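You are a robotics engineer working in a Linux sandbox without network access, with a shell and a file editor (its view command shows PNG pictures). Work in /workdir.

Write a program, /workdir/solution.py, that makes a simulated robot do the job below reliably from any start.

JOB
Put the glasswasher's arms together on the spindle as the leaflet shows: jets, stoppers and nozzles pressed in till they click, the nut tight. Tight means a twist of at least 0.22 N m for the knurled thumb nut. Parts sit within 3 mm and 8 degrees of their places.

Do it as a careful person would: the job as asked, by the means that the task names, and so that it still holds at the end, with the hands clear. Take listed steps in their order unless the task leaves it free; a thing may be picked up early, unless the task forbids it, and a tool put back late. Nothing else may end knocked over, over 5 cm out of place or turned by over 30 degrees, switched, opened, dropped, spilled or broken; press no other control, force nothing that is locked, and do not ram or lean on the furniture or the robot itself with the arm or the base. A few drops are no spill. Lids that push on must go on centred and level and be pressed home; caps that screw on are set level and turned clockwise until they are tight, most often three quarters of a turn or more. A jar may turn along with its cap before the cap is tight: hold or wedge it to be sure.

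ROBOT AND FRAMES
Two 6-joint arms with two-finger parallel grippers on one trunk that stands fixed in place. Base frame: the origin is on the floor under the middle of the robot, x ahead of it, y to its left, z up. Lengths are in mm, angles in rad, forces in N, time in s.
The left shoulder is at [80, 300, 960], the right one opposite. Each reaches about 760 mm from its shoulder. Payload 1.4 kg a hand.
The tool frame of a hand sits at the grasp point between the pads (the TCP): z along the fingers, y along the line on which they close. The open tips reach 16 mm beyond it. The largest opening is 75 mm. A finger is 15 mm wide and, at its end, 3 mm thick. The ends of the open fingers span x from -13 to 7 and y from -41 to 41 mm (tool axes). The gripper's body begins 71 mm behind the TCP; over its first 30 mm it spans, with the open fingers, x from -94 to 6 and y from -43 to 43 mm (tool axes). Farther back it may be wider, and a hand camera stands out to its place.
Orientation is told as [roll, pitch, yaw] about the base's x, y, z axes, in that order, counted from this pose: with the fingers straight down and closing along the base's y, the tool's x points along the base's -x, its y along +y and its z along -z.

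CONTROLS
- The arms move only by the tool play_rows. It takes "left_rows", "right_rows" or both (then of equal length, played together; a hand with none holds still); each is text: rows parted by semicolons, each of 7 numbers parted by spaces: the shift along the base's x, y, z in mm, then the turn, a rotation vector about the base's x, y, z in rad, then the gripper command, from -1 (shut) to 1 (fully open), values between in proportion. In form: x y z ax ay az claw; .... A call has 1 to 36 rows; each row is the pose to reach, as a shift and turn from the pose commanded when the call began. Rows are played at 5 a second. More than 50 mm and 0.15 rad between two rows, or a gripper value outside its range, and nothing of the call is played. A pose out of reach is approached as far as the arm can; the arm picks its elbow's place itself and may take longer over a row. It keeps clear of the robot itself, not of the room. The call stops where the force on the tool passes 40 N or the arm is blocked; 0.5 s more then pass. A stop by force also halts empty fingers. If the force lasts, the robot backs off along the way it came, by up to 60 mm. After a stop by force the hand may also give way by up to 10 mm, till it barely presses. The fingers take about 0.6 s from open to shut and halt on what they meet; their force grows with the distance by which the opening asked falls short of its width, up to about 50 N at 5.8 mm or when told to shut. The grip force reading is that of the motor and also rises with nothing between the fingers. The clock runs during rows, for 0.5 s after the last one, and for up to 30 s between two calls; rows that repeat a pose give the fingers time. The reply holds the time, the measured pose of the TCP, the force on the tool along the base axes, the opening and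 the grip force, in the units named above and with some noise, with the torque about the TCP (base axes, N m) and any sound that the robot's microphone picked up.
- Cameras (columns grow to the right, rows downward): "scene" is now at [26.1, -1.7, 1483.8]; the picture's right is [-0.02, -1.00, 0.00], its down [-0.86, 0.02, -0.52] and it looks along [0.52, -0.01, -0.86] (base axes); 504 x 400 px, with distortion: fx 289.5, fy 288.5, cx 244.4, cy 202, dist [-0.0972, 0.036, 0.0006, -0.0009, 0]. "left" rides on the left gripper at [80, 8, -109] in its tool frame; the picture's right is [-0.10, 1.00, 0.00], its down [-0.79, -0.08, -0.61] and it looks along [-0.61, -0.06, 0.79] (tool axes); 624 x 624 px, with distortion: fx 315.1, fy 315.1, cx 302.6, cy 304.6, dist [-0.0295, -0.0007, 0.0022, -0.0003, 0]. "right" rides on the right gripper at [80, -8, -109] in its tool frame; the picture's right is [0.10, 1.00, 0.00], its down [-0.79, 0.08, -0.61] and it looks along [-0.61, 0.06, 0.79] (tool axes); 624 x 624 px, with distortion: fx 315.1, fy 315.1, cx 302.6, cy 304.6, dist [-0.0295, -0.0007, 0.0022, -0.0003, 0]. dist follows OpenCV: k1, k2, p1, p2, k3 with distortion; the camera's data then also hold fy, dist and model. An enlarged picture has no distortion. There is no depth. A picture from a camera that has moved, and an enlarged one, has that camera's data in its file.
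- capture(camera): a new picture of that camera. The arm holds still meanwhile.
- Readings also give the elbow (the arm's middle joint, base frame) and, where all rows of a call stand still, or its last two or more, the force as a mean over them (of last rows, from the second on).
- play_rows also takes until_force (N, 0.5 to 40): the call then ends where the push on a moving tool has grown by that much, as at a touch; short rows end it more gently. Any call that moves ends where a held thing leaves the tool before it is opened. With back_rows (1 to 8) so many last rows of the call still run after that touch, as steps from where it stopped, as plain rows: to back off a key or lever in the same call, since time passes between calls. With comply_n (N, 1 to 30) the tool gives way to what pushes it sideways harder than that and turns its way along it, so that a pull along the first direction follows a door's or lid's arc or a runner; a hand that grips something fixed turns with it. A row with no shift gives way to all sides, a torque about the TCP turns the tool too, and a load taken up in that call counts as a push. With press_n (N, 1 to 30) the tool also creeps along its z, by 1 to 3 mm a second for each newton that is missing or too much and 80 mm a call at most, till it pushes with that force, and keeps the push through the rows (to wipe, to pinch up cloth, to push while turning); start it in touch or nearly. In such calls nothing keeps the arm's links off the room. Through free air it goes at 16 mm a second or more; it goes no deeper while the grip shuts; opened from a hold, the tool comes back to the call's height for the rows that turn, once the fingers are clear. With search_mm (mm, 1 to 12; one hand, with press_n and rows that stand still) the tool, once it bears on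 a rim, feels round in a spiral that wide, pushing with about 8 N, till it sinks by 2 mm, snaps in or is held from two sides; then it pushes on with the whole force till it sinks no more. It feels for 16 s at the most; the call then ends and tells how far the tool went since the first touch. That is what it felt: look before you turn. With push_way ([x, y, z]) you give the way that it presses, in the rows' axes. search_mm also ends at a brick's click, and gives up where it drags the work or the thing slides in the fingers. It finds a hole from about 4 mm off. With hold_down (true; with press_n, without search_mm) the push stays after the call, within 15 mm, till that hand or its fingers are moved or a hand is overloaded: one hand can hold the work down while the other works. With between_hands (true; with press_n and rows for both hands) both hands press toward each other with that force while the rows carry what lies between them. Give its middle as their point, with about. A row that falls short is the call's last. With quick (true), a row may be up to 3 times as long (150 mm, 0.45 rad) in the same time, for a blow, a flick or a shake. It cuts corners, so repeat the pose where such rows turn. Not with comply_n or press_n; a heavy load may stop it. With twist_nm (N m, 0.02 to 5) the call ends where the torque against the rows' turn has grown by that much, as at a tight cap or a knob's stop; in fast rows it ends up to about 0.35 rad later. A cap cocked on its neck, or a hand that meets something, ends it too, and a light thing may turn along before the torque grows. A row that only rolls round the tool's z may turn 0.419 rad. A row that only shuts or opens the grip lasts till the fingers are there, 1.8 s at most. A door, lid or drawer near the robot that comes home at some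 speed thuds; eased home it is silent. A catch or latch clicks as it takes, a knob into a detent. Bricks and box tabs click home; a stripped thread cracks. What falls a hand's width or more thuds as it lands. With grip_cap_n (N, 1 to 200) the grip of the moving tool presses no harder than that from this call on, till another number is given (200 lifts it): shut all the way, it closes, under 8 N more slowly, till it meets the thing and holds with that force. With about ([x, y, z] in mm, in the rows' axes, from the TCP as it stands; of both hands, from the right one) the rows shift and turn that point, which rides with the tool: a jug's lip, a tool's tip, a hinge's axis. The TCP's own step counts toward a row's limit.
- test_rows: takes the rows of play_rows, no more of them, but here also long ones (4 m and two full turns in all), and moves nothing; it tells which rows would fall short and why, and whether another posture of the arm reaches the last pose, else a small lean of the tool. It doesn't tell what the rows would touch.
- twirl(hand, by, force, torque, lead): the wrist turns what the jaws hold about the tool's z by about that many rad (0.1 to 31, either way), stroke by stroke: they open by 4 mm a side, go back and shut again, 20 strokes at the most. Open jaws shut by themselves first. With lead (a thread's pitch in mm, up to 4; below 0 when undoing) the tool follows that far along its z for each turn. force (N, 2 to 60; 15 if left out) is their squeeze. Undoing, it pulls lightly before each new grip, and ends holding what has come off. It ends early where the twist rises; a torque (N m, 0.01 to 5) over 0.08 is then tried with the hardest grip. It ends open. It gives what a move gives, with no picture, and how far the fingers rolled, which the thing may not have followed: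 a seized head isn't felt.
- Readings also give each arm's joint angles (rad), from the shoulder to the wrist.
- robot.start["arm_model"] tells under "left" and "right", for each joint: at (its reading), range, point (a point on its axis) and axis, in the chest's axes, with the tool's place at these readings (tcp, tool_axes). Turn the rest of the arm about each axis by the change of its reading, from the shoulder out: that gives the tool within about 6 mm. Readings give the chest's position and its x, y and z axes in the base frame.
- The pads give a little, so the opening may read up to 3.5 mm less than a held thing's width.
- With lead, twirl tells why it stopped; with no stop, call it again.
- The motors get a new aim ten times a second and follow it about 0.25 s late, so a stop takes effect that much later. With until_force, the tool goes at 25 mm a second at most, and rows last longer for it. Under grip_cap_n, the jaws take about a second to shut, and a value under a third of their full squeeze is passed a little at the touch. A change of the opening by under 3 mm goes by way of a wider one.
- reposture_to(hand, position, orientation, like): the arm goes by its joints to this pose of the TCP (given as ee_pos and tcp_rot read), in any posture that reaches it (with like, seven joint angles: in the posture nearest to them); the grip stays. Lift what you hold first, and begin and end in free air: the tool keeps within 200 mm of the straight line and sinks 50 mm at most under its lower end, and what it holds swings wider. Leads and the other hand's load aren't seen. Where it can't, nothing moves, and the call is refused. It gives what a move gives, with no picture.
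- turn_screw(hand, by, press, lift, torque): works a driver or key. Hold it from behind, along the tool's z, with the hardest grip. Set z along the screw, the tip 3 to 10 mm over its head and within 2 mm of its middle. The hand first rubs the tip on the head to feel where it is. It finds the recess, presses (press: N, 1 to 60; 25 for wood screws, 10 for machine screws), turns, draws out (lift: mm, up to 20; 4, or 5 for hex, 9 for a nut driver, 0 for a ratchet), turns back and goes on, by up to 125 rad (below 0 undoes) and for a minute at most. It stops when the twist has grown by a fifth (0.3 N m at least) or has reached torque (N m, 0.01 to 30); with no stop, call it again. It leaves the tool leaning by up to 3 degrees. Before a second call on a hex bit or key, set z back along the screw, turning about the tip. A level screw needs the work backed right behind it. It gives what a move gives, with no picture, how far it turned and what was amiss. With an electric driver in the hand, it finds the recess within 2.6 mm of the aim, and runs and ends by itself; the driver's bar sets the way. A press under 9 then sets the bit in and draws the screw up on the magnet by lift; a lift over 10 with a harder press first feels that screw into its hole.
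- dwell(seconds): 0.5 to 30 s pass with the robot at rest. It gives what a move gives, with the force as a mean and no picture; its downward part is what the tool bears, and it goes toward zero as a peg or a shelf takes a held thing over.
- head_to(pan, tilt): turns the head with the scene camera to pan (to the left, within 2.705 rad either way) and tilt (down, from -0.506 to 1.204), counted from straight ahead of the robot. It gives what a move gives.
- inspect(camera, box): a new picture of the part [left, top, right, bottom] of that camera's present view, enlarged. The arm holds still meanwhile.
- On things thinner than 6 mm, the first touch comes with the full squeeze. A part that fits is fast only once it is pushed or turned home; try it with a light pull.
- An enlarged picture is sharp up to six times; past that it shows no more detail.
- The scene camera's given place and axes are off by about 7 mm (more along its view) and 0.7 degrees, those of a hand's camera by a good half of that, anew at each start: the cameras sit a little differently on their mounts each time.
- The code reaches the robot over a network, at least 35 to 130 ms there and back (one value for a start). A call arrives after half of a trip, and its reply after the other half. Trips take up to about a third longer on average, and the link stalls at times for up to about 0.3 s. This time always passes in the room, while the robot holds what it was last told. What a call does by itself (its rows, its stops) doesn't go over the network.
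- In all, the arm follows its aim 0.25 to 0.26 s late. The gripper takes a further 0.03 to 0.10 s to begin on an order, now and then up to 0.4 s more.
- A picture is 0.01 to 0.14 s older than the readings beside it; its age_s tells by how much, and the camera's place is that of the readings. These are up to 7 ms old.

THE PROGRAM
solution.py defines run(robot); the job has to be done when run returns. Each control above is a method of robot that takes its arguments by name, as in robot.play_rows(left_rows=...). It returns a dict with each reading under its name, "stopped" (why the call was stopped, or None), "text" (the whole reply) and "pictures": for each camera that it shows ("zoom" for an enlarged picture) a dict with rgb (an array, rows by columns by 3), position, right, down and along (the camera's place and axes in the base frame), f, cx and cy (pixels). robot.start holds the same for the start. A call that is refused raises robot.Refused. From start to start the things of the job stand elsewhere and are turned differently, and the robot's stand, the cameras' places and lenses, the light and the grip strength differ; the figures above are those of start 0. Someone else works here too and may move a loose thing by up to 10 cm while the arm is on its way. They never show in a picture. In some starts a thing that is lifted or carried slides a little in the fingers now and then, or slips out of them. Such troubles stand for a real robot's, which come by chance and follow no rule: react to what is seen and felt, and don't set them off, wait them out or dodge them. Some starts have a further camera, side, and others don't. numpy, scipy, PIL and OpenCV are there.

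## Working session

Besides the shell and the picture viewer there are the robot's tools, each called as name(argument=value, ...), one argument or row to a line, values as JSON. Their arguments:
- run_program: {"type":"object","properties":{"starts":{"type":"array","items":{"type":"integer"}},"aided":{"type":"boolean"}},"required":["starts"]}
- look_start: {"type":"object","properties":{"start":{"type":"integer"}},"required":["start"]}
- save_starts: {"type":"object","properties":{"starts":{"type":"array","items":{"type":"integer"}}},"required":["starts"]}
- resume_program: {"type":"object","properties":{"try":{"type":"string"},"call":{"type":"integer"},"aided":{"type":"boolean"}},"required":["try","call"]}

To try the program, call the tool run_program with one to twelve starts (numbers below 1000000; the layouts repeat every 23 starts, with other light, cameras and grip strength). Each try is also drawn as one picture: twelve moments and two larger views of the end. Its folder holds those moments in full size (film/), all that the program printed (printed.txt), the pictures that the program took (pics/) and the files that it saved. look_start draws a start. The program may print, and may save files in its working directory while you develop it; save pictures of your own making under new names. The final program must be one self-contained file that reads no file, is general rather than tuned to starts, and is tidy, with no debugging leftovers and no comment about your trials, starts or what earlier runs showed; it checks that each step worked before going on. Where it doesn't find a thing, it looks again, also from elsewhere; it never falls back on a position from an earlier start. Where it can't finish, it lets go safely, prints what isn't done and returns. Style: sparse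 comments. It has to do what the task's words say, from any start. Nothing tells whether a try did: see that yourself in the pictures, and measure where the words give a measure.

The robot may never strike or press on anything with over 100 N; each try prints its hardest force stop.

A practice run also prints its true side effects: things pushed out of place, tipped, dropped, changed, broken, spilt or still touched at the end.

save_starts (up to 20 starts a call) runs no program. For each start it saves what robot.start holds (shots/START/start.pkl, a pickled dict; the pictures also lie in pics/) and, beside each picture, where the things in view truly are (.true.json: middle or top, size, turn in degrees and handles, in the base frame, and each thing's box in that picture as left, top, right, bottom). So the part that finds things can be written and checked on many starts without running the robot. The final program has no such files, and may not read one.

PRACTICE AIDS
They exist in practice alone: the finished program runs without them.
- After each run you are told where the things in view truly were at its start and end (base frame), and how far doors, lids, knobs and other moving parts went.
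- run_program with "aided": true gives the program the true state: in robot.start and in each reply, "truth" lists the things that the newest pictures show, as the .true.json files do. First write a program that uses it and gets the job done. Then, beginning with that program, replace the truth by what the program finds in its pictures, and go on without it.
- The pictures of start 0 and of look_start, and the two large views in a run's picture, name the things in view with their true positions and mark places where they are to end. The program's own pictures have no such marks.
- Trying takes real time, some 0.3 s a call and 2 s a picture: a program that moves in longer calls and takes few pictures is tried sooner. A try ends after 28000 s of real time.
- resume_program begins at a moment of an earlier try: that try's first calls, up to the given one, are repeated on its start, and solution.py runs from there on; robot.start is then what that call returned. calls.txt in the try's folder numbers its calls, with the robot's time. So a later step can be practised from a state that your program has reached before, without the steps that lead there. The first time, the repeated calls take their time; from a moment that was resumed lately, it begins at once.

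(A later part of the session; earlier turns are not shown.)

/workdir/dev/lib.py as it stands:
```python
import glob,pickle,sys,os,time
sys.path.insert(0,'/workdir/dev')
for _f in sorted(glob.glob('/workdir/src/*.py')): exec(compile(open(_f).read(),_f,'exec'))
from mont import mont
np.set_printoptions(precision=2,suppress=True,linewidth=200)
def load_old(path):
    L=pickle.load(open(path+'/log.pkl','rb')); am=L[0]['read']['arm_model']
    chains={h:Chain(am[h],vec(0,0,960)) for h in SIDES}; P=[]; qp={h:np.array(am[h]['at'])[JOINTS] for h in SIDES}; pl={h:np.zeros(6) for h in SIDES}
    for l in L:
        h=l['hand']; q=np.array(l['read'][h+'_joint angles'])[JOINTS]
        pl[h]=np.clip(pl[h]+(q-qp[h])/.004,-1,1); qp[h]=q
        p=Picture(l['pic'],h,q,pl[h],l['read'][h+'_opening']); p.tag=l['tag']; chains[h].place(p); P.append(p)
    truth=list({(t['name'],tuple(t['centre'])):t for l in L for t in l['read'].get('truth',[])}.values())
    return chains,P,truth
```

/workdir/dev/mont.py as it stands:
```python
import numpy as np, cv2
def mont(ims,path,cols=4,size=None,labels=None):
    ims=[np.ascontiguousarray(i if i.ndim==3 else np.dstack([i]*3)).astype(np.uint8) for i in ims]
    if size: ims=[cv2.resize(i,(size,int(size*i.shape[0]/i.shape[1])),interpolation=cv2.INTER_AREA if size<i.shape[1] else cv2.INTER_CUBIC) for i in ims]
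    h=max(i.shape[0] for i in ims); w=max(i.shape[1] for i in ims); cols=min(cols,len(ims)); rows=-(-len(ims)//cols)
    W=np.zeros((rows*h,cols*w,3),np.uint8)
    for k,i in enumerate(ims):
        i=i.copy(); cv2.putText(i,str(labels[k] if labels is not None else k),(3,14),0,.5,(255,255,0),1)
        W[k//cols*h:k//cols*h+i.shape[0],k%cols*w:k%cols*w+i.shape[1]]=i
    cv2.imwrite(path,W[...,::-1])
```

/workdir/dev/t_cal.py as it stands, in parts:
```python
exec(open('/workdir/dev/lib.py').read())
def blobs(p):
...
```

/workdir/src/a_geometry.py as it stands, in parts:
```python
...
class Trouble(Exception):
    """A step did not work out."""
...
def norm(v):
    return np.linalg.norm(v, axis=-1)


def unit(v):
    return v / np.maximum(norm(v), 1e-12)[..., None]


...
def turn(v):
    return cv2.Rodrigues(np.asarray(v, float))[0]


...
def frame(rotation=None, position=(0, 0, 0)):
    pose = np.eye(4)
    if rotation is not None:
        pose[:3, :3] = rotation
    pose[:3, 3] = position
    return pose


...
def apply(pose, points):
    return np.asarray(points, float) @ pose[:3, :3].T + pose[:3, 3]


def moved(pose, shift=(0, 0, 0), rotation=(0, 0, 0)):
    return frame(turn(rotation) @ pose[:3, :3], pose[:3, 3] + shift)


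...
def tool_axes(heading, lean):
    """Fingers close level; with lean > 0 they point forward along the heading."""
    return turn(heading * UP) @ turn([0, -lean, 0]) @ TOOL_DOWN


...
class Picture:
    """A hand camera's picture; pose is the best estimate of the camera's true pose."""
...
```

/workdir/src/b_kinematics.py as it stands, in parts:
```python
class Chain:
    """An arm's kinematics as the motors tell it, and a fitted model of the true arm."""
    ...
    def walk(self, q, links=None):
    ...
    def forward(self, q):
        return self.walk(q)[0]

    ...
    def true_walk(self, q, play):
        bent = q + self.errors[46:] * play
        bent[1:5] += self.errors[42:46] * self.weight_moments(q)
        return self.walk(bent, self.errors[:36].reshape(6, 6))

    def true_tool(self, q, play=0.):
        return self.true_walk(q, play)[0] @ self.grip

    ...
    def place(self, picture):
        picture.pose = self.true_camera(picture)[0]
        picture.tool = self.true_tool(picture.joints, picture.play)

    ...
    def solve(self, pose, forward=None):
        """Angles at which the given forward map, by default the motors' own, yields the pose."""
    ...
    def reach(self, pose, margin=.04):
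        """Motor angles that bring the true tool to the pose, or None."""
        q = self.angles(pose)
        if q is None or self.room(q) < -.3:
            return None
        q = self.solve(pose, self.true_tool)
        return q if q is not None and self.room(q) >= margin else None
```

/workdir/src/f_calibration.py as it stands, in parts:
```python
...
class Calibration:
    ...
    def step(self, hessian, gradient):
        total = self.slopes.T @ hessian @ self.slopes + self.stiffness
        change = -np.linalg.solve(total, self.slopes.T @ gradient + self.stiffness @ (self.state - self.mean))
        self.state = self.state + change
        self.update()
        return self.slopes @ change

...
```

View /workdir/pics/m.png

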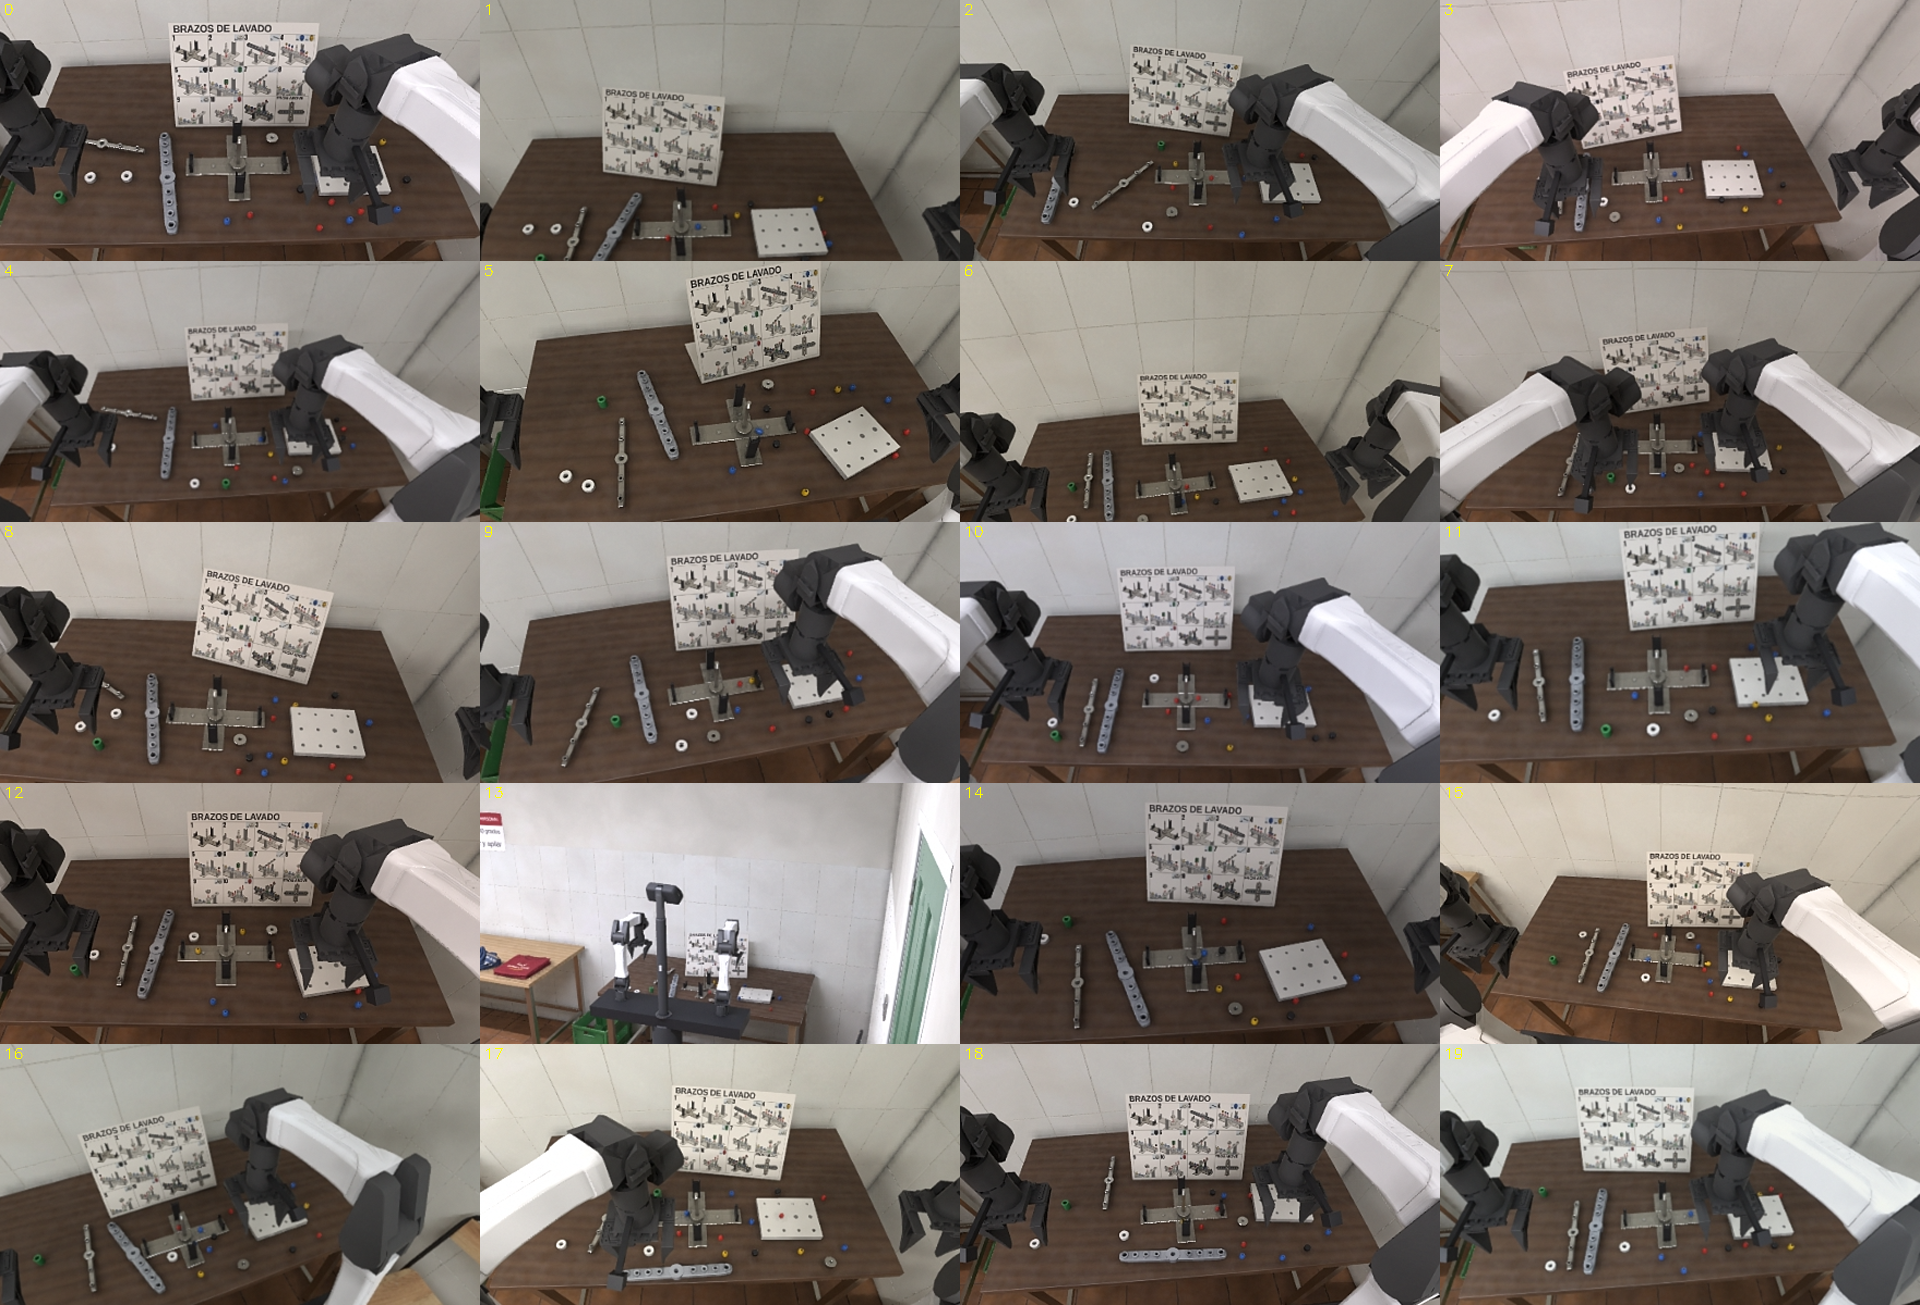

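```bash
cd /workdir; cat > src/g_arm.py <<'E'


class Arm:
    """Moves one arm. Its joints trail the command by a band of friction, which is learnt and made up for."""

    def __init__(self, robot, side):
        self.robot, self.side = robot, side
        self.chain = Chain(robot.start["arm_model"][side], np.array(robot.start["chest position"]))
        self.band = vec(6, 20, 18, 14, 12, 12) / 1000
        self.claw, self.way, self.q = 1., np.zeros(6), None
        self.read(robot.start)
        self.aim = self.q

    def read(self, reply):
        roll, pitch, yaw = reply[self.side + "_tcp_rot"]
        axes = turn(yaw * UP) @ turn([0, pitch, 0]) @ turn([roll, 0, 0]) @ TOOL_DOWN
        joints = np.array(reply[self.side + "_joint angles"])[JOINTS]
        finer = self.chain.solve(frame(axes, reply[self.side + "_ee_pos"]))
        self.q = joints if finer is None or np.abs(finer - joints).max() > .05 else finer
        self.opening = reply[self.side + "_opening"]
        self.force = np.array(reply[self.side + "_ft_force"])
        self.torque = np.array(reply[self.side + "_torque"])
        self.reply = reply

    @property
    def pose(self):
        return self.chain.true_tool(self.q, self.way)

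    def wait(self, seconds):
        self.read(self.robot.dwell(seconds=seconds))

    def send(self, aims, claw=None, **options):
        """Plays commanded joint angles as rows; tells why the call was stopped, if it was."""
        self.claw = self.claw if claw is None else claw
        for first in range(0, len(aims), 36):
            origin = self.chain.forward(self.aim)
            rows = [[*gap(self.chain.forward(aim), origin), self.claw] for aim in aims[first:first + 36]]
            text = "; ".join(" ".join(f"{value:.4f}" for value in row) for row in rows)
            self.read(self.robot.play_rows(**{self.side + "_rows": text}, **options))
            self.aim = aims[first + len(rows) - 1]
            if self.reply["stopped"]:
                break
        return self.reply["stopped"]

    def rows_to(self, start, end, step):
        """Even joint steps in which the tool goes no farther than step."""
        count = 1
        while True:
            path = np.linspace(start, end, count + 1)
            poses = [self.chain.forward(q) for q in path]
            worst = max(max(norm(g[:3]) / step, norm(g[3:]) / .14) for g in map(gap, poses[1:], poses))
            if worst <= 1:
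                return list(path[1:])
            count = max(count + 1, int(count * worst))

    def follow(self, path, step=45., rest=3, claw=None, **options):
        """Takes the joints through these angles, each led by its band."""
        aims, last, way = [self.aim], self.q, np.zeros(6)
        for q in path:
            moves = np.abs(q - last) > .0007
            way = np.where(moves, np.sign(q - last), way)
            last = np.where(moves, q, last)
            lead = np.where(way == 0, self.aim - self.q, way * self.band)
            if len(aims) == 1 and step < 45:
                aims += self.rows_to(aims[-1], self.q + lead, 45.)
            aims += self.rows_to(aims[-1], last + lead, step)
        before = self.q
        stopped = self.send(aims[1:] + aims[-1:] * rest, claw, **options)
        if stopped or options:
            self.way = np.zeros(6)
            self.aim = self.q + np.clip(self.aim - self.q, -self.band, self.band)
            return stopped
        dragged = (way != 0) & ((np.abs(self.q - before) > .003) | (len(path) > 3))
        miss = (self.aim - self.q) * way - self.band
        self.band = np.maximum(self.band + .12 * np.clip(miss, -.01, .01) * (dragged & (way == -self.way)), .002)
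        self.way = np.where(dragged, way, self.way)
        self.aim = self.q + np.where(dragged, way * self.band, np.clip(self.aim - self.q, -self.band - .004, self.band + .004))
        return None

    def line(self, end, start=None, step=15.):
        """Joint angles along a straight line of the true tool."""
        start = self.pose if start is None else start
        whole = gap(end, start)
        count = int(max(norm(whole[:3]) / step, norm(whole[3:]) / .1)) + 1
        path = [self.chain.reach(moved(start, *np.split(whole * k / count, 2)), -.01) for k in range(1, count + 1)]
        if any(q is None for q in path):
            raise Trouble("out of reach")
        return path

    def glide(self, end, step=20., **options):
        return self.follow(self.line(end, step=step), step, **options)

    def set_opening(self, opening, **options):
        self.send([self.aim] * 3, float(np.clip(opening / 37.5 - 1, -1, 1)), **options)

    def look(self, window=None):
        """A picture of the hand camera, or of a window of its view."""
        if window is None:
            data = self.robot.capture(camera=self.side)["pictures"][self.side]
        else:
            data = self.robot.inspect(camera=self.side, box=window)["pictures"]["zoom"]
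        picture = Picture(data, self.side, self.q, self.way, self.opening)
        self.chain.place(picture)
        return picture
E
cat > solution.py <<'E'
exec(open('/workdir/dev/lib.py').read())
def run(robot):
    out=open('out.txt','w'); a=Arm(robot,'right'); rng=np.random.default_rng(0)
    a.chain.errors=pickle.load(open('/tmp/e15.pkl','rb'))['right']
    def rep(tag,goal):
        print(tag,gap(a.pose,goal)*[1,1,1,57,57,57],(a.band*1000).round(0),a.force,a.torque,a.reply['stopped'],file=out,flush=True)
    for k in range(12):
        goal=frame(tool_axes(rng.uniform(-.5,.5),rng.uniform(.1,.5)),[rng.uniform(350,500),rng.uniform(-450,-200),rng.uniform(880,950)])
        a.follow([a.chain.reach(goal)]); rep('far',goal)
        if k>5:
            for j in range(3):
                goal=moved(goal,[0,0,-8]); a.glide(goal); rep('  down',goal)
            for j in range(2):
                a.glide(goal); rep('  same',goal)
    goal=frame(tool_axes(0,.35),[480,-460,800]); a.follow([a.chain.reach(moved(goal,[0,0,100]))],claw=-1); a.glide(goal); rep('hover',goal)
    goal=moved(goal,[0,0,-30]); a.glide(goal); rep('hover',goal)
    cmd=a.chain.forward(a.aim)
    for k in range(14):
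        cmd=moved(cmd,[0,0,-4]); a.send([a.chain.solve(cmd)]*4); rep(f'push {4*k+4}',goal); print('      lag',((a.aim-a.q)*1000).round(0),file=out)
        if a.reply['stopped'] or a.force[2]>30: break
    print(a.reply['text'],file=out)
    a.send([a.chain.solve(moved(cmd,[0,0,40]))]*2+[a.chain.solve(moved(cmd,[0,0,80]))]*2)
    a.glide(moved(goal,[0,0,30])); a.glide(goal); rep('hover',goal)
    goal=moved(goal,[0,0,-30]); a.glide(goal,5,until_force=4); rep('touch',goal); print(a.reply['text'],file=out)
    for f in(5,10,20,30):
        t=a.reply['t']; a.send([a.aim]*10,press_n=f,push_way=[0,0,-1]); rep(f'press {f} {a.reply["t"]-t:.1f}',goal)
    print(a.reply['text'],file=out)
    a.glide(moved(a.pose,[0,0,60])); rep('up',goal)
E
```

```text
(no output)
```

run_program(
  starts=[15],
)

```text
start 15: the program crashed; ended at 5 s after 2 calls; force stops 0; side effects: none; picture: runs/013_start15/film.png
truly, at the start (base frame, mm): plastic wash arm middle [527.0, 254.0, 753.0], turned -6.0 degrees; spacer sleeve middle [471.0, 491.0, 755.0], turned -122.0 degrees; steel rinse arm middle [523.0, 358.0, 751.0], turned 0.0 degrees; bearing bush middle [438.0, 116.0, 746.0], turned -148.0 degrees; bearing bush middle [620.0, 417.0, 746.0], turned 81.0 degrees; knurled thumb nut middle [657.0, -40.0, 749.0], turned 51.0 degrees; yellow wash jet middle [529.0, -115.0, 748.0], turned -176.0 degrees; blue wash jet middle [606.0, -76.0, 751.0], turned 130.0 degrees; blue wash jet middle [447.0, -124.0, 751.0], turned -161.0 degrees; blue wash jet middle [519.0, 120.0, 753.0], turned 19.0 degrees; yellow wash jet middle [383.0, -197.0, 751.0], turned 80.0 degrees; end stopper middle [576.0, -403.0, 749.0], turned -64.0 degrees; end stopper middle [371.0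, -308.0, 749.0], turned -27.0 degrees; red rinse nozzle middle [497.0, -102.0, 751.0], turned -110.0 degrees; red rinse nozzle middle [395.0, -128.0, 751.0], turned 158.0 degrees; red rinse nozzle middle [648.0, -193.0, 751.0], turned 165.0 degrees
truly, at the end (base frame, mm): plastic wash arm middle [527.0, 254.0, 753.0], turned -6.0 degrees; spacer sleeve middle [471.0, 491.0, 755.0], turned -122.0 degrees; steel rinse arm middle [523.0, 358.0, 751.0], turned 0.0 degrees; bearing bush middle [438.0, 116.0, 746.0], turned -148.0 degrees; bearing bush middle [620.0, 417.0, 746.0], turned 81.0 degrees; knurled thumb nut middle [657.0, -40.0, 749.0], turned 51.0 degrees; yellow wash jet middle [529.0, -115.0, 748.0], turned -176.0 degrees; blue wash jet middle [606.0, -76.0, 751.0], turned 130.0 degrees; blue wash jet middle [447.0, -124.0, 751.0], turned -161.0 degrees; blue wash jet middle [622.0, -341.0, 751.0], turned -132.0 degrees; blue wash jet middle [519.0, 120.0, 753.0], turned 19.0 degrees; yellow wash jet middle [383.0, -197.0, 751.0], turned 80.0 degrees; end stopper middle [576.0, -403.0, 749.0], turned -64.0 degrees; end stopper middle [371.0, -308.0, 749.0], turned -27.0 degrees; red rinse nozzle middle [648.0, 105.0, 751.0], turned 89.0 degrees; red rinse nozzle middle [497.0, -102.0, 751.0], turned -110.0 degrees
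Traceback (most recent call last):
  File "solution.py", line 9, in run
    a.follow([a.chain.reach(goal)]); rep('far',goal)
    ~~~~~~~~^^^^^^^^^^^^^^^^^^^^^^^
  File "/workdir/src/g_arm.py", line 60, in follow
    moves = np.abs(q - last) > .0007
                   ~~^~~~~~
TypeError: unsupported operand type(s) for -: 'NoneType' and 'float'
```

```bash
cd /workdir; cat runs/013_start15/out.txt
```

```text
far [-2.16 -1.   -3.47 -0.06  0.63 -0.33] [ 6. 20. 18. 14. 12. 12.] [0.1 0.2 1.2] [ 0.    0.04 -0.01] None
far [ 1.06  3.07  2.12 -0.09 -0.11  0.72] [ 5. 20. 17. 14. 12. 12.] [-4.4  0.3 -0.8] [-0.05  0.01  0.03] None
```

```bash
cd /workdir; python3 - <<'E'
s=open('solution.py').read()
s=s.replace("        a.follow([a.chain.reach(goal)]); rep('far',goal)","        if a.chain.reach(goal) is None: continue\n        q=a.chain.reach(goal); a.follow([q]); rep('far',goal); print('      ',((a.q-q)*1000).round(0),a.way,file=out)").replace("range(12)","range(16)").replace("k>5","k>10").replace("[480,-460,800]","[450,-460,800]")
open('solution.py','w').write(s)
E
```

```text
(no output)
```

run_program(
  starts=[15],
)

```text
start 15: the program ran to its end; ended at 116 s after 66 calls; force stops 0; side effects: none; picture: runs/014_start15/film.png
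truly, at the start (base frame, mm): plastic wash arm middle [527.0, 254.0, 753.0], turned -6.0 degrees; spacer sleeve middle [471.0, 491.0, 755.0], turned -122.0 degrees; steel rinse arm middle [523.0, 358.0, 751.0], turned 0.0 degrees; bearing bush middle [438.0, 116.0, 746.0], turned -148.0 degrees; bearing bush middle [620.0, 417.0, 746.0], turned 81.0 degrees; knurled thumb nut middle [657.0, -40.0, 749.0], turned 51.0 degrees; yellow wash jet middle [529.0, -115.0, 748.0], turned -176.0 degrees; blue wash jet middle [606.0, -76.0, 751.0], turned 130.0 degrees; blue wash jet middle [447.0, -124.0, 751.0], turned -161.0 degrees; blue wash jet middle [519.0, 120.0, 753.0], turned 19.0 degrees; yellow wash jet middle [383.0, -197.0, 751.0], turned 80.0 degrees; end stopper middle [576.0, -403.0, 749.0], turned -64.0 degrees; end stopper middle [371.0, -308.0, 749.0], turned -27.0 degrees; red rinse nozzle middle [497.0, -102.0, 751.0], turned -110.0 degrees; red rinse nozzle middle [395.0, -128.0, 751.0], turned 158.0 degrees; red rinse nozzle middle [648.0, -193.0, 751.0], turned 165.0 degrees
truly, at the end (base frame, mm): plastic wash arm middle [527.0, 254.0, 753.0], turned -6.0 degrees; spacer sleeve middle [471.0, 491.0, 755.0], turned -122.0 degrees; steel rinse arm middle [523.0, 358.0, 751.0], turned 0.0 degrees; bearing bush middle [438.0, 116.0, 746.0], turned -148.0 degrees; bearing bush middle [620.0, 417.0, 746.0], turned 81.0 degrees; knurled thumb nut middle [657.0, -40.0, 749.0], turned 51.0 degrees; yellow wash jet middle [529.0, -115.0, 748.0], turned -176.0 degrees; blue wash jet middle [606.0, -76.0, 751.0], turned 130.0 degrees; blue wash jet middle [447.0, -124.0, 751.0], turned -161.0 degrees; blue wash jet middle [622.0, -341.0, 751.0], turned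 -132.0 degrees; blue wash jet middle [519.0, 120.0, 753.0], turned 19.0 degrees; end stopper middle [576.0, -403.0, 749.0], turned -64.0 degrees; end stopper middle [371.0, -308.0, 749.0], turned -27.0 degrees; red rinse nozzle middle [497.0, -102.0, 751.0], turned -110.0 degrees; red rinse nozzle middle [648.0, -193.0, 751.0], turned 165.0 degrees; jet holder middle [520.0, -270.0, 750.0], turned -90.0 degrees
```

```bash
cd /workdir; cat runs/014_start15/out.txt
```

```text
far [-2.16 -1.   -3.47 -0.06  0.63 -0.33] [ 6. 20. 18. 14. 12. 12.] [0.1 0.2 1.2] [ 0.    0.04 -0.01] None
       [-5.  6.  8. -4.  4. -1.] [-1.  1.  1. -1. -1. -1.]
far [ 1.06  3.18  2.62 -0.06 -0.12  0.5 ] [ 5. 20. 17. 14. 12. 12.] [-4.5  0.3 -0.8] [-0.05  0.01  0.03] None
       [ 10.   2. -12.   7.  -1.   3.] [ 1.  1. -1. -1. -1.  1.]
far [-0.11 -1.28  0.77 -0.26 -0.12  0.39] [ 4. 20. 17. 14. 12. 12.] [ 2.8  0.1 -0.2] [0.05 0.05 0.04] None
       [-4. -3.  2. -3.  2. -6.] [-1. -1.  1. -1.  1.  1.]
far [-0.34  1.19 -0.53 -0.3   0.07 -0.17] [ 3. 19. 17. 14. 12. 12.] [-5.  -0.1 -1.1] [ 0.03 -0.04  0.02] None
       [ 7.  1.  1.  1.  8. 11.] [ 1.  1. -1.  1.  1.  1.]
far [ 0.14 -3.17 -1.47  0.49  0.59 -0.12] [ 3. 20. 18. 15. 12. 11.] [3.6 0.2 0.3] [0.04 0.03 0.01] None
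       [ -9.   8. -10.  10. -11.  -7.] [ 1. -1.  1. -1.  1. -1.]
far [ 0.97 -0.19  2.56  0.38 -0.36 -0.46] [ 3. 20. 18. 15. 11. 11.] [ 3.2  0.1 -0.3] [-0.03 -0.08 -0.07] None
       [-2. -5. -4.  3. -7.  2.] [ 1. -1.  1.  1. -1. -1.]
far [-1.52  0.05 -2.29 -0.12  0.26  0.57] [ 3. 20. 19. 15. 11. 11.] [-4.  -1.1 -0.9] [ 0.07 -0.03  0.02] None
       [ 3.  0.  9. -4.  1. -5.] [ 1.  1. -1.  1.  1.  1.]
far [-0.36 -1.84 -0.78 -0.13  0.22 -0.64] [ 3. 21. 19. 15. 11. 12.] [ 3.6 -1.   0.7] [-0.08 -0.02  0.  ] None
       [-6.  3. -2.  3.  3.  3.] [-1. -1.  1.  1. -1. -1.]
far [ 0.96  1.81  1.44  0.29 -0.01  0.2 ] [ 3. 20. 18. 15. 11. 12.] [-3.7  1.8 -1. ] [-0.03  0.   -0.04] None
       [  1.   4. -11.  10.  -7.  -3.] [-1.  1. -1.  1. -1. -1.]
far [-0.61 -1.18 -2.53  0.23 -0.02 -0.19] [ 3. 20. 18. 13. 12. 11.] [-3.3  0.8 -0.8] [0.05 0.02 0.05] None
       [ -2.   1.   9. -10.  -2.   3.] [ 1.  1. -1. -1.  1.  1.]
far [-0.14  0.79  0.55 -0.12  0.43  0.22] [ 3. 21. 19. 13. 12. 11.] [ 2.2 -1.3  0.4] [0.03 0.06 0.07] None
       [  5.   4. -10.  11.   5.   2.] [ 1. -1.  1. -1.  1.  1.]
  down [ 0.02  0.82  1.19 -0.07  0.12  0.38] [ 3. 21. 19. 13. 12. 11.] [0.3 0.4 0.9] [-0.03  0.02 -0.06] None
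  down [ 0.43  0.73  0.46 -0.11 -0.25  0.22] [ 3. 21. 19. 13. 12. 11.] [0.8 0.5 1.8] [-0.01  0.06  0.01] None
  down [-0.73  1.15  0.35 -0.02  0.02  0.28] [ 3. 21. 19. 13. 12. 11.] [-0.1 -0.3  1.6] [-0.03  0.04  0.01] None
  same [ 1.91  0.42  1.3  -0.15 -0.01  0.36] [ 3. 21. 18. 12. 12. 11.] [-3.1  0.8 -0.1] [-0.05 -0.02 -0.04] None
  same [-1.04  1.11 -1.85 -0.13  0.26  0.35] [ 3. 21. 17. 12. 12. 11.] [ 3.1 -1.3  0.5] [-0.05  0.05 -0.02] None
far [ 2.93 -1.94  4.32 -0.09 -0.89 -0.32] [ 4. 21. 17. 12. 11. 11.] [ 2.8 -0.8  0.9] [-0.03 -0.06 -0.02] None
       [-3. -8. -8.  2. -1. -3.] [ 1. -1.  1.  1. -1. -1.]
  down [-3.43  0.21 -3.7   0.03  1.04  0.09] [ 4. 20. 17. 12. 11. 11.] [-1.  -1.2  0.4] [-0.02  0.04  0.05] None
  down [ 1.33  0.01  0.35 -0.03  0.03 -0.09] [ 3. 20. 17. 12. 11. 11.] [ 0.2 -0.2  2.2] [ 0.05  0.06 -0.02] None
  down [-0.12  0.08  0.61 -0.08 -0.31  0.13] [ 3. 20. 17. 12. 11. 10.] [ 0.7 -0.5  0.9] [0.   0.03 0.02] None
  same [ 1.48  0.04  0.85 -0.06 -0.38 -0.03] [ 3. 20. 17. 12. 11. 10.] [-3.  -0.1  1. ] [ 0.03 -0.05 -0.02] None
  same [-0.09  0.17 -0.12 -0.05  0.01  0.19] [ 2. 20. 17. 12. 11. 10.] [-0.3  0.1  1. ] [-0.03  0.01  0.03] None
far [ 1.17  0.46  2.14 -0.05 -0.13 -0.2 ] [ 2. 20. 17. 12. 11. 10.] [-5.2  1.3 -0.9] [-0.03 -0.02 -0.04] None
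       [ -1.   2. -12.   8.  -0.   1.] [-1.  1. -1.  1. -1. -1.]
  down [-1.51  1.02 -1.2   0.02  0.25 -0.19] [ 2. 20. 16. 12. 11. 10.] [ 1.2 -0.1  1.7] [0. 0. 0.] None
  down [ 1.19  0.75  2.02  0.06 -0.26 -0.18] [ 2. 20. 16. 12. 11. 10.] [ 0.7 -0.1  1.5] [-0.04  0.03 -0.02] None
  down [ 0.12  0.06  0.52 -0.08  0.01  0.14] [ 2. 20. 16. 12. 11. 10.] [1.8 0.  2. ] [ 0.03  0.04 -0.04] None
  same [-0.65  0.51 -0.63 -0.16  0.06  0.18] [ 2. 20. 16. 12. 11. 10.] [ 3.7 -0.1  0.1] [0.01 0.03 0.01] None
  same [ 0.45  1.17 -0.27 -0.02 -0.06  0.33] [ 2. 20. 16. 12. 11. 10.] [-3.6  0.5 -0.5] [-0.01 -0.02 -0.03] None
far [-0.62  0.96  2.21  0.36 -0.07  0.34] [ 2. 19. 16. 12. 11. 10.] [ 2.  -0.3  0.1] [0.01 0.06 0.03] None
       [ 2. -7. -1.  3. -6.  1.] [ 1. -1.  1. -1.  1.  1.]
  down [-0.94 -1.21 -2.86 -0.12  0.35 -0.17] [ 2. 18. 16. 12. 11. 10.] [-0.8  0.6  1.1] [0.   0.07 0.02] None
  down [ 0.54 -0.69  1.14  0.14  0.2  -0.38] [ 2. 18. 16. 12. 11. 10.] [ 1.5 -0.1  1.1] [-0.03  0.03 -0.04] None
  down [ 0.21 -0.82  0.22  0.21 -0.   -0.43] [ 2. 18. 16. 12. 11. 10.] [-0.2  0.   1.4] [0.02 0.07 0.01] None
  same [ 0.3  -0.7   0.32  0.1  -0.02 -0.36] [ 2. 18. 16. 12. 11. 10.] [-2.9 -0.6 -1.5] [ 0.02 -0.03 -0.03] None
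  same [ 0.29  0.13  0.12  0.2  -0.   -0.25] [ 2. 18. 16. 12. 11. 10.] [-3.  -0.8 -1.2] [ 0.   -0.02 -0.03] None
far [ 0.59  0.65  1.43  0.14 -0.49  0.38] [ 2. 18. 17. 13. 11. 10.] [-4.5 -1.5 -0.7] [ 0.07 -0.02  0.02] None
       [-1. -6.  6. -8. -1. -2.] [-1.  1. -1.  1.  1.  1.]
  down [ 0.29 -1.04  0.04 -0.29  0.02 -0.25] [ 2. 18. 17. 14. 11. 10.] [-0.6  0.4  1.7] [0.01 0.05 0.03] None
  down [ 0.02 -1.73  1.04 -0.15 -0.16 -0.44] [ 2. 18. 17. 14. 11. 10.] [-0.6  0.1  1.1] [-0.01  0.02 -0.05] None
  down [-0.63 -0.96  0.73  0.23  0.21 -0.24] [ 2. 18. 17. 14. 11. 10.] [ 0.7 -0.5  1.2] [-0.03  0.01 -0.03] None
  same [ 0.22  0.27  0.3   0.19 -0.02 -0.2 ] [ 2. 18. 17. 14. 11. 10.] [0.  0.1 1.2] [0.04 0.04 0.03] None
  same [-0.65 -1.17 -0.03  0.13  0.13 -0.41] [ 2. 18. 17. 13. 11. 10.] [ 1.6  0.7 -0.1] [0.02 0.   0.03] None
hover [-5.64  1.37  0.9   0.45  0.56 -0.34] [ 2. 21. 17. 12. 11. 10.] [ 0.2 -1.3  1. ] [ 0.03  0.05 -0.03] None
hover [-1.06  1.    0.3   0.19 -0.06 -0.13] [ 2. 21. 17. 12. 11. 10.] [ 0.  -0.1  1.2] [ 0.08  0.01 -0.01] None
push 4 [ 0.05  0.53 -2.76  0.09 -0.12 -0.17] [ 2. 21. 17. 12. 11. 10.] [-0.3  0.5  1.6] [ 0.04  0.03 -0.03] None
      lag [  2.  21.  21. -15.  11. -11.]
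push 8 [ 0.25  0.44 -6.41  0.08 -0.23 -0.11] [ 2. 21. 17. 12. 11. 10.] [-0.4  0.1  0.6] [ 0.05  0.04 -0.01] None
      lag [  2.  23.  20. -13.  12.  -9.]
push 12 [  0.69   0.68 -10.65   0.09  -0.12  -0.11] [ 2. 21. 17. 12. 11. 10.] [ 0.1 -0.1  0.7] [ 0.09  0.03 -0.04] None
      lag [  1.  21.  23. -16.  11. -10.]
push 16 [  0.21   0.79 -15.4    0.14  -0.01  -0.1 ] [ 2. 21. 17. 12. 11. 10.] [0.3 0.2 1. ] [0.08 0.03 0.  ] None
      lag [  1.  19.  22. -16.  11. -10.]
push 20 [  0.91   0.71 -16.45   0.08  -0.12  -0.06] [ 2. 21. 17. 12. 11. 10.] [ 0.2 -0.5  4.3] [0.05 0.05 0.  ] None
      lag [  1.  26.  24. -23.  11. -10.]
push 24 [  1.02   0.73 -16.53  -0.02  -0.13  -0.1 ] [ 2. 21. 17. 12. 11. 10.] [-0.6 -0.2  7.5] [ 0.06  0.02 -0.02] None
      lag [ -0.  36.  24. -32.   9. -11.]
push 28 [  1.02   0.73 -16.53  -0.02  -0.13  -0.1 ] [ 2. 21. 17. 12. 11. 10.] [-2.3  0.4  9.8] [0.04 0.   0.  ] None
      lag [ -0.  47.  25. -44.   9. -11.]
push 32 [  1.02   0.73 -16.63  -0.02  -0.13  -0.1 ] [ 2. 21. 17. 12. 11. 10.] [-3.   0.8 11.1] [ 0.03  0.04 -0.02] None
      lag [ -0.  57.  26. -54.   9. -11.]
push 36 [  1.01   0.63 -16.63  -0.02  -0.13  -0.1 ] [ 2. 21. 17. 12. 11. 10.] [-3.3  1.  14.1] [0.03 0.01 0.  ] None
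      lag [  0.  68.  26. -65.   9. -10.]
push 40 [  1.02   0.63 -16.73  -0.02  -0.13  -0.1 ] [ 2. 21. 17. 12. 11. 10.] [-4.6  1.  16.9] [0.   0.03 0.  ] None
      lag [  0.  78.  26. -76.   9. -10.]
push 44 [  1.01   0.53 -16.73  -0.02  -0.12  -0.1 ] [ 2. 21. 17. 12. 11. 10.] [-7.7  1.8 19.1] [-0.03 -0.03 -0.03] None
      lag [  0.  89.  26. -87.   9. -10.]
push 48 [  1.12   0.63 -16.83  -0.02  -0.13  -0.1 ] [ 2. 21. 17. 12. 11. 10.] [-7.8  3.1 21.9] [ 0.01 -0.02  0.01] None
      lag [ -0.  99.  26. -97.   9. -10.]
push 52 [  1.11   0.53 -16.83  -0.02  -0.12  -0.1 ] [ 2. 21. 17. 12. 11. 10.] [-9.1  3.9 25.4] [-0.02 -0.06  0.02] None
      lag [   0.  110.   26. -108.    9.  -10.]
push 56 [  1.23   0.53 -16.98  -0.02  -0.01  -0.1 ] [ 2. 21. 17. 12. 11. 10.] [-10.1   4.3  27.1] [-0.02 -0.04  0.06] None
      lag [  -0.  120.   28. -121.    8.  -10.]
t: 96.4
left_ee_pos: [258.1, 465.0, 1024.2]
left_tcp_rot: [0.008, 0.007, 0.009]
left_ft_force: [-0.2, 0.4, -0.3]
left_mean force: [-0.15, 0.01, -0.28]
left_torque: [0.0, -0.02, 0.0]
left_opening: 74.9
left_finger_force: 0.1
left_joint angles: [-0.592, 0.094, 0.0, 1.552, 1.497, 1.581, -0.585]
left_elbow: [96.1, 325.1, 1222.9]
right_ee_pos: [440.0, -454.1, 749.8]
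right_tcp_rot: [0.033, -0.258, 0.004]
right_ft_force: [-10.1, 4.3, 27.1]
right_mean force: [-10.34, 3.45, 27.48]
right_torque: [-0.02, -0.04, 0.06]
right_opening: 0.0
right_finger_force: 38.5
right_joint angles: [-0.398, 0.75, 0.0, 1.745, 0.421, 1.44, -0.391]
right_elbow: [242.7, -376.2, 1152.8]
right joints allow a turn about the tool's z of: [2.443, -1.571]
chest position: [-0.5, 0.2, 960.1]
chest axes: [[1.0, 0.0, 0.0006], [0.0, 1.0, -0.0005], [-0.0006, 0.0005, 1.0]]
head pan, tilt: [0.113, 1.019]
hover [-3.22  0.91 -2.26  0.4   0.74 -0.31] [ 2. 21. 16. 13. 11. 10.] [ 0.7 -0.3  1.1] [-0.04  0.01 -0.04] None
touch [-1.    1.48 13.52  0.1   0.3   0.03] [ 2. 21. 16. 13. 11. 10.] [-0.9  0.7  3.1] [-0.04 -0.05  0.  ] stopped in row 8 (right hand): the force on the tool changed by as much as was asked; the commanded pose now lies on the row's line, as far along as the tool got
t: 103.6
left_ee_pos: [258.1, 465.0, 1024.2]
left_tcp_rot: [0.008, 0.007, 0.009]
left_ft_force: [-0.3, 0.9, 0.2]
left_torque: [0.04, 0.02, 0.02]
left_opening: 74.9
left_finger_force: 0.1
left_joint angles: [-0.592, 0.094, 0.0, 1.552, 1.497, 1.581, -0.585]
left_elbow: [96.1, 325.1, 1222.9]
right_ee_pos: [437.6, -453.5, 750.8]
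right_tcp_rot: [0.038, -0.253, 0.0]
right_ft_force: [-0.9, 0.7, 3.1]
right_torque: [-0.04, -0.05, 0.0]
right_opening: 0.0
right_finger_force: 38.0
right_joint angles: [-0.4, 0.745, 0.0, 1.749, 0.428, 1.438, -0.391]
right_elbow: [243.7, -379.9, 1152.5]
right joints allow a turn about the tool's z of: [2.443, -1.571]
chest position: [-0.1, -0.1, 960.1]
chest axes: [[1.0, 0.0, 0.0001], [0.0, 1.0, -0.0001], [-0.0001, 0.0001, 1.0]]
head pan, tilt: [0.113, 1.019]
stopped in row 8 (right hand): the force on the tool changed by as much as was asked; the commanded pose now lies on the row's line, as far along as the tool got
press 5 2.6 [-1.    1.48 13.52  0.1   0.3   0.03] [ 2. 21. 16. 13. 11. 10.] [-2.8  1.2  7.2] [0.   0.03 0.04] None
press 10 2.5 [-0.9   1.49 13.42  0.1   0.3   0.03] [ 2. 21. 16. 13. 11. 10.] [-4.1  2.2 11.7] [-0.01  0.04  0.04] None
press 20 2.6 [-0.8   1.38 13.22  0.1   0.3   0.03] [ 2. 21. 16. 13. 11. 10.] [-8.8  3.9 20.6] [-0.05  0.01  0.05] None
press 30 2.6 [-0.68  1.15 13.02  0.32  0.7   0.04] [ 2. 21. 16. 13. 11. 10.] [-11.5   3.9  29.9] [-0.07 -0.05  0.07] None
t: 113.9
left_ee_pos: [258.1, 465.0, 1024.2]
left_tcp_rot: [0.008, 0.007, 0.009]
left_ft_force: [-0.4, 0.2, 0.0]
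left_mean force: [0.11, -0.1, 0.04]
left_torque: [0.02, 0.05, 0.0]
left_opening: 74.9
left_finger_force: 0.1
left_joint angles: [-0.592, 0.094, 0.0, 1.552, 1.497, 1.581, -0.585]
left_elbow: [96.1, 325.1, 1222.9]
right_ee_pos: [437.9, -453.8, 750.5]
right_tcp_rot: [0.042, -0.246, -0.001]
right_ft_force: [-11.5, 3.9, 29.9]
right_mean force: [-11.11, 4.08, 28.19]
right_torque: [-0.07, -0.05, 0.07]
right_opening: 0.0
right_finger_force: 37.9
right_joint angles: [-0.4, 0.752, 0.0, 1.737, 0.44, 1.438, -0.389]
right_elbow: [244.0, -378.0, 1151.4]
right joints allow a turn about the tool's z of: [2.443, -1.571]
chest position: [-0.5, 0.5, 960.0]
chest axes: [[1.0, 0.0, 0.0007], [0.0, 1.0, -0.0006], [-0.0007, 0.0006, 1.0]]
head pan, tilt: [0.113, 1.019]
up [ 4.22 -1.61 32.23 -0.21 -0.61 -0.24] [ 2. 21. 16. 13. 11. 10.] [-0.3  0.6 -1.6] [-0.03 -0.01  0.04] None
```

```bash
cd /workdir; cat > /tmp/a.py <<'E'
exec(open('/workdir/dev/lib.py').read())
d=pickle.load(open('shots/15/start.pkl','rb'))
ch=Chain(d['arm_model']['right'],vec(0,0,960))
q=vec(-0.398, 0.75, 1.745, 0.421, 1.44, -0.391)
tool,axes,pts,_=ch.walk(q); p=tool[:3,3]
print(pts,axes,tool, ch.limits)
J=np.c_[np.cross(axes,p-pts)/1000,axes]
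for F,lag in(([-10.3,3.45,27.5,-.02,-.04,.06],[0,120,28,-121,8,-10]),([0.1,0,0.9,.07,.03,-.02],[1.5,21,21,-15,11,-10]),([-4.6,1,16.9,0,.03,0],[0,78,26,-76,9,-10])):
    print(-J@F,lag)
E
python3 /tmp/a.py
```

```text
[[  60.   -300.    919.1 ]
 [  78.39 -307.73  960.  ]
 [ 244.38 -377.49 1153.15]
 [ 424.51 -453.24  993.75]
 [ 475.22 -474.56  930.5 ]
 [ 448.79 -458.45  887.61]] [[ 0.    0.    1.  ]
 [ 0.39  0.92  0.  ]
 [ 0.39  0.92 -0.  ]
 [ 0.39  0.92  0.  ]
 [-0.9   0.38 -0.22]
 [ 0.25  0.03 -0.97]] [[  -0.97   -0.01    0.25  439.64]
 [  -0.      1.      0.03 -454.15]
 [  -0.26    0.03   -0.97  749.76]
 [   0.      0.      0.      1.  ]] [[-2.58  3.02]
 [-1.54  2.06]
 [ 0.03  3.05]
 [-1.54  1.54]
 [ 0.03  3.11]
 [-2.06  2.06]]
[ 0.22  8.49  1.44 -2.2   0.02 -0.13] [0, 120, 28, -121, 8, -10]
[ 0.    0.32  0.17 -0.02  0.06 -0.04] [1.5, 21, 21, -15, 11, -10]
[ 0.33  5.59  1.65 -0.92 -0.07 -0.07] [0, 78, 26, -76, 9, -10]
```

```bash
cd /workdir
python3 - <<'E'
s=open('/workdir/src/g_arm.py').read()
a=s.index("    def follow("); b=s.index("    def line(")
s=s[:a]+'''    def follow(self, path, step=45., rest=3, claw=None, **options):
        """Takes the joints through these angles, each led by its band, and eases out."""
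        aims, last, way = [self.aim], self.q, np.zeros(6)
        held = self.aim - self.q
        for q in path:
            moves = np.abs(q - last) > .0005
            way = np.where(moves, np.sign(q - last), way)
            last = np.where(moves, q, last)
            lead = np.where(way == 0, held, way * self.band)
            if len(aims) == 1 and step < 45:
                aims += self.rows_to(self.aim, self.q + lead, 45.)
            aims += self.rows_to(aims[-1], last + lead, step)
        aims[-1:] = [aims[-1] + share * (aims[-2] - aims[-1]) for share in (.45, .18, .05, 0)]
        before = self.q
        stopped = self.send(aims[1:] + aims[-1:] * rest, claw, **options)
        if stopped:
            self.way = np.zeros(6)
            self.aim = self.q
            return stopped
        dragged = (way != 0) & ((np.abs(self.q - before) > .003) | (len(path) > 3))
        self.miss = ((self.aim - self.q) * way - self.band) * dragged
        self.band = np.maximum(self.band + .1 * np.clip(self.miss, -.01, .01) * (way == -self.way), .002)
        self.way = np.where(dragged, way, self.way)
        self.aim = self.q + np.where(dragged, way * self.band, np.clip(self.aim - self.q, -1.2 * self.band, 1.2 * self.band))
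        return None

    def jacobian(self, point, q=None):
        _, axes, points, _ = self.chain.true_walk(self.q if q is None else q, self.way)
        return np.c_[np.cross(axes, point - points), axes].T

    def nudge(self, goal, point=(0, 0, 0), step=3.):
        """A short, exact move of a point of the tool, which spares the wrist small changes."""
        q = self.chain.reach(goal, -.02)
        if q is None:
            raise Trouble("out of reach")
        spared = (np.abs(q - self.q) < .012) & (np.arange(6) >= 4)
        q = np.where(spared, self.q, q)
        miss = apply(goal, point) - apply(self.chain.true_tool(q, self.way), point)
        q[:3] += np.linalg.solve(self.jacobian(apply(goal, point), q)[:3, :3], miss)
        return self.follow([q], step, rest=2)

'''+s[b:]
open('/workdir/src/g_arm.py','w').write(s)
E
cat > solution.py <<'E'
exec(open('/workdir/dev/lib.py').read())
def run(robot):
    out=open('out.txt','w'); a=Arm(robot,'right'); rng=np.random.default_rng(0)
    a.chain.errors=pickle.load(open('/tmp/e15.pkl','rb'))['right']
    def rep(tag,goal):
        print(tag,gap(a.pose,goal)*[1,1,1,57,57,57],(a.band*1000).round(0),(a.miss*1000).round(0),a.force,a.torque,a.reply['stopped'],file=out,flush=True)
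    n=0
    while n<16:
        goal=frame(tool_axes(rng.uniform(-1,1),rng.uniform(.1,.6)),[rng.uniform(400,600),rng.uniform(-450,-250),rng.uniform(860,900)])
        if a.chain.reach(goal,.08) is None or a.chain.reach(moved(goal,[0,0,-40]),.08) is None: continue
        n+=1
        a.follow([a.chain.reach(goal)]); rep('far',goal)
        side=np.cross(UP,unit((goal[:3,3]-a.chain.shoulder)*[1,1,0]))*(n%2)
        for dz,ds in((-18,4),(-26,2),(-32,0),(-34,0)):
            g=moved(goal,dz*UP+ds*side); a.nudge(g); rep(f'  {n%2} {dz}',g)
    K=vec(80,80,80,20,20,20)
    for head,lean,pos in((0,.35,[450,-460]),(0,.6,[450,-460]),(1.,.6,[450,-460]),(-1.5,.5,[450,-460])):
        goal=frame(tool_axes(head,lean),[*pos,770]); a.follow([a.chain.reach(moved(goal,[0,0,70]))],claw=-1); a.glide(goal); rep('hover',goal)
        goal=moved(goal,[0,0,-20]); a.nudge(goal); rep('touch',goal); q=a.q.copy(); aim=a.aim.copy()
        J=a.jacobian(apply(a.pose,[0,0,16]))
        for F in ([0,0,-10],[0,0,-25],[4,0,-25],[0,4,-25],[0,0,-25],[0,0,0]):
            want=aim+J[:3].T@F/1000/K
            a.send(a.rows_to(a.aim,want,10)+[want]*3); print(F,a.reply['right_mean force'],a.torque,((a.q-q)*1000).round(0),'lag',((a.aim-a.q)*1000).round(0),'tau',-J.T@np.r_[np.array(a.reply['right_mean force'])/1000,0,0,0],file=out)
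        a.glide(moved(a.pose,[0,0,70]))
E
```

```text
(no output)
```

run_program(
  starts=[15],
)

```text
start 15: the program ran to its end; ended at 321 s after 120 calls; force stops 1, the hardest at 42 N; side effects: none; picture: runs/015_start15/film.png
truly, at the start (base frame, mm): plastic wash arm middle [527.0, 254.0, 753.0], turned -6.0 degrees; spacer sleeve middle [471.0, 491.0, 755.0], turned -122.0 degrees; steel rinse arm middle [523.0, 358.0, 751.0], turned 0.0 degrees; bearing bush middle [438.0, 116.0, 746.0], turned -148.0 degrees; bearing bush middle [620.0, 417.0, 746.0], turned 81.0 degrees; knurled thumb nut middle [657.0, -40.0, 749.0], turned 51.0 degrees; yellow wash jet middle [529.0, -115.0, 748.0], turned -176.0 degrees; blue wash jet middle [606.0, -76.0, 751.0], turned 130.0 degrees; blue wash jet middle [447.0, -124.0, 751.0], turned -161.0 degrees; blue wash jet middle [519.0, 120.0, 753.0], turned 19.0 degrees; yellow wash jet middle [383.0, -197.0, 751.0], turned 80.0 degrees; end stopper middle [576.0, -403.0, 749.0], turned -64.0 degrees; end stopper middle [371.0, -308.0, 749.0], turned -27.0 degrees; red rinse nozzle middle [497.0, -102.0, 751.0], turned -110.0 degrees; red rinse nozzle middle [395.0, -128.0, 751.0], turned 158.0 degrees; red rinse nozzle middle [648.0, -193.0, 751.0], turned 165.0 degrees
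truly, at the end (base frame, mm): plastic wash arm middle [527.0, 254.0, 753.0], turned -6.0 degrees; spacer sleeve middle [471.0, 491.0, 755.0], turned -122.0 degrees; steel rinse arm middle [523.0, 358.0, 751.0], turned 0.0 degrees; bearing bush middle [438.0, 116.0, 746.0], turned -148.0 degrees; bearing bush middle [620.0, 417.0, 746.0], turned 81.0 degrees; knurled thumb nut middle [657.0, -40.0, 749.0], turned 51.0 degrees; yellow wash jet middle [529.0, -115.0, 748.0], turned -176.0 degrees; blue wash jet middle [606.0, -76.0, 751.0], turned 130.0 degrees; blue wash jet middle [447.0, -124.0, 751.0], turned -161.0 degrees; blue wash jet middle [519.0, 120.0, 753.0], turned 19.0 degrees; end stopper middle [576.0, -403.0, 749.0], turned -64.0 degrees; end stopper middle [371.0, -308.0, 749.0], turned -27.0 degrees; red rinse nozzle middle [497.0, -102.0, 751.0], turned -110.0 degrees; red rinse nozzle middle [648.0, -193.0, 751.0], turned 165.0 degrees; jet holder middle [520.0, -270.0, 750.0], turned -90.0 degrees
```

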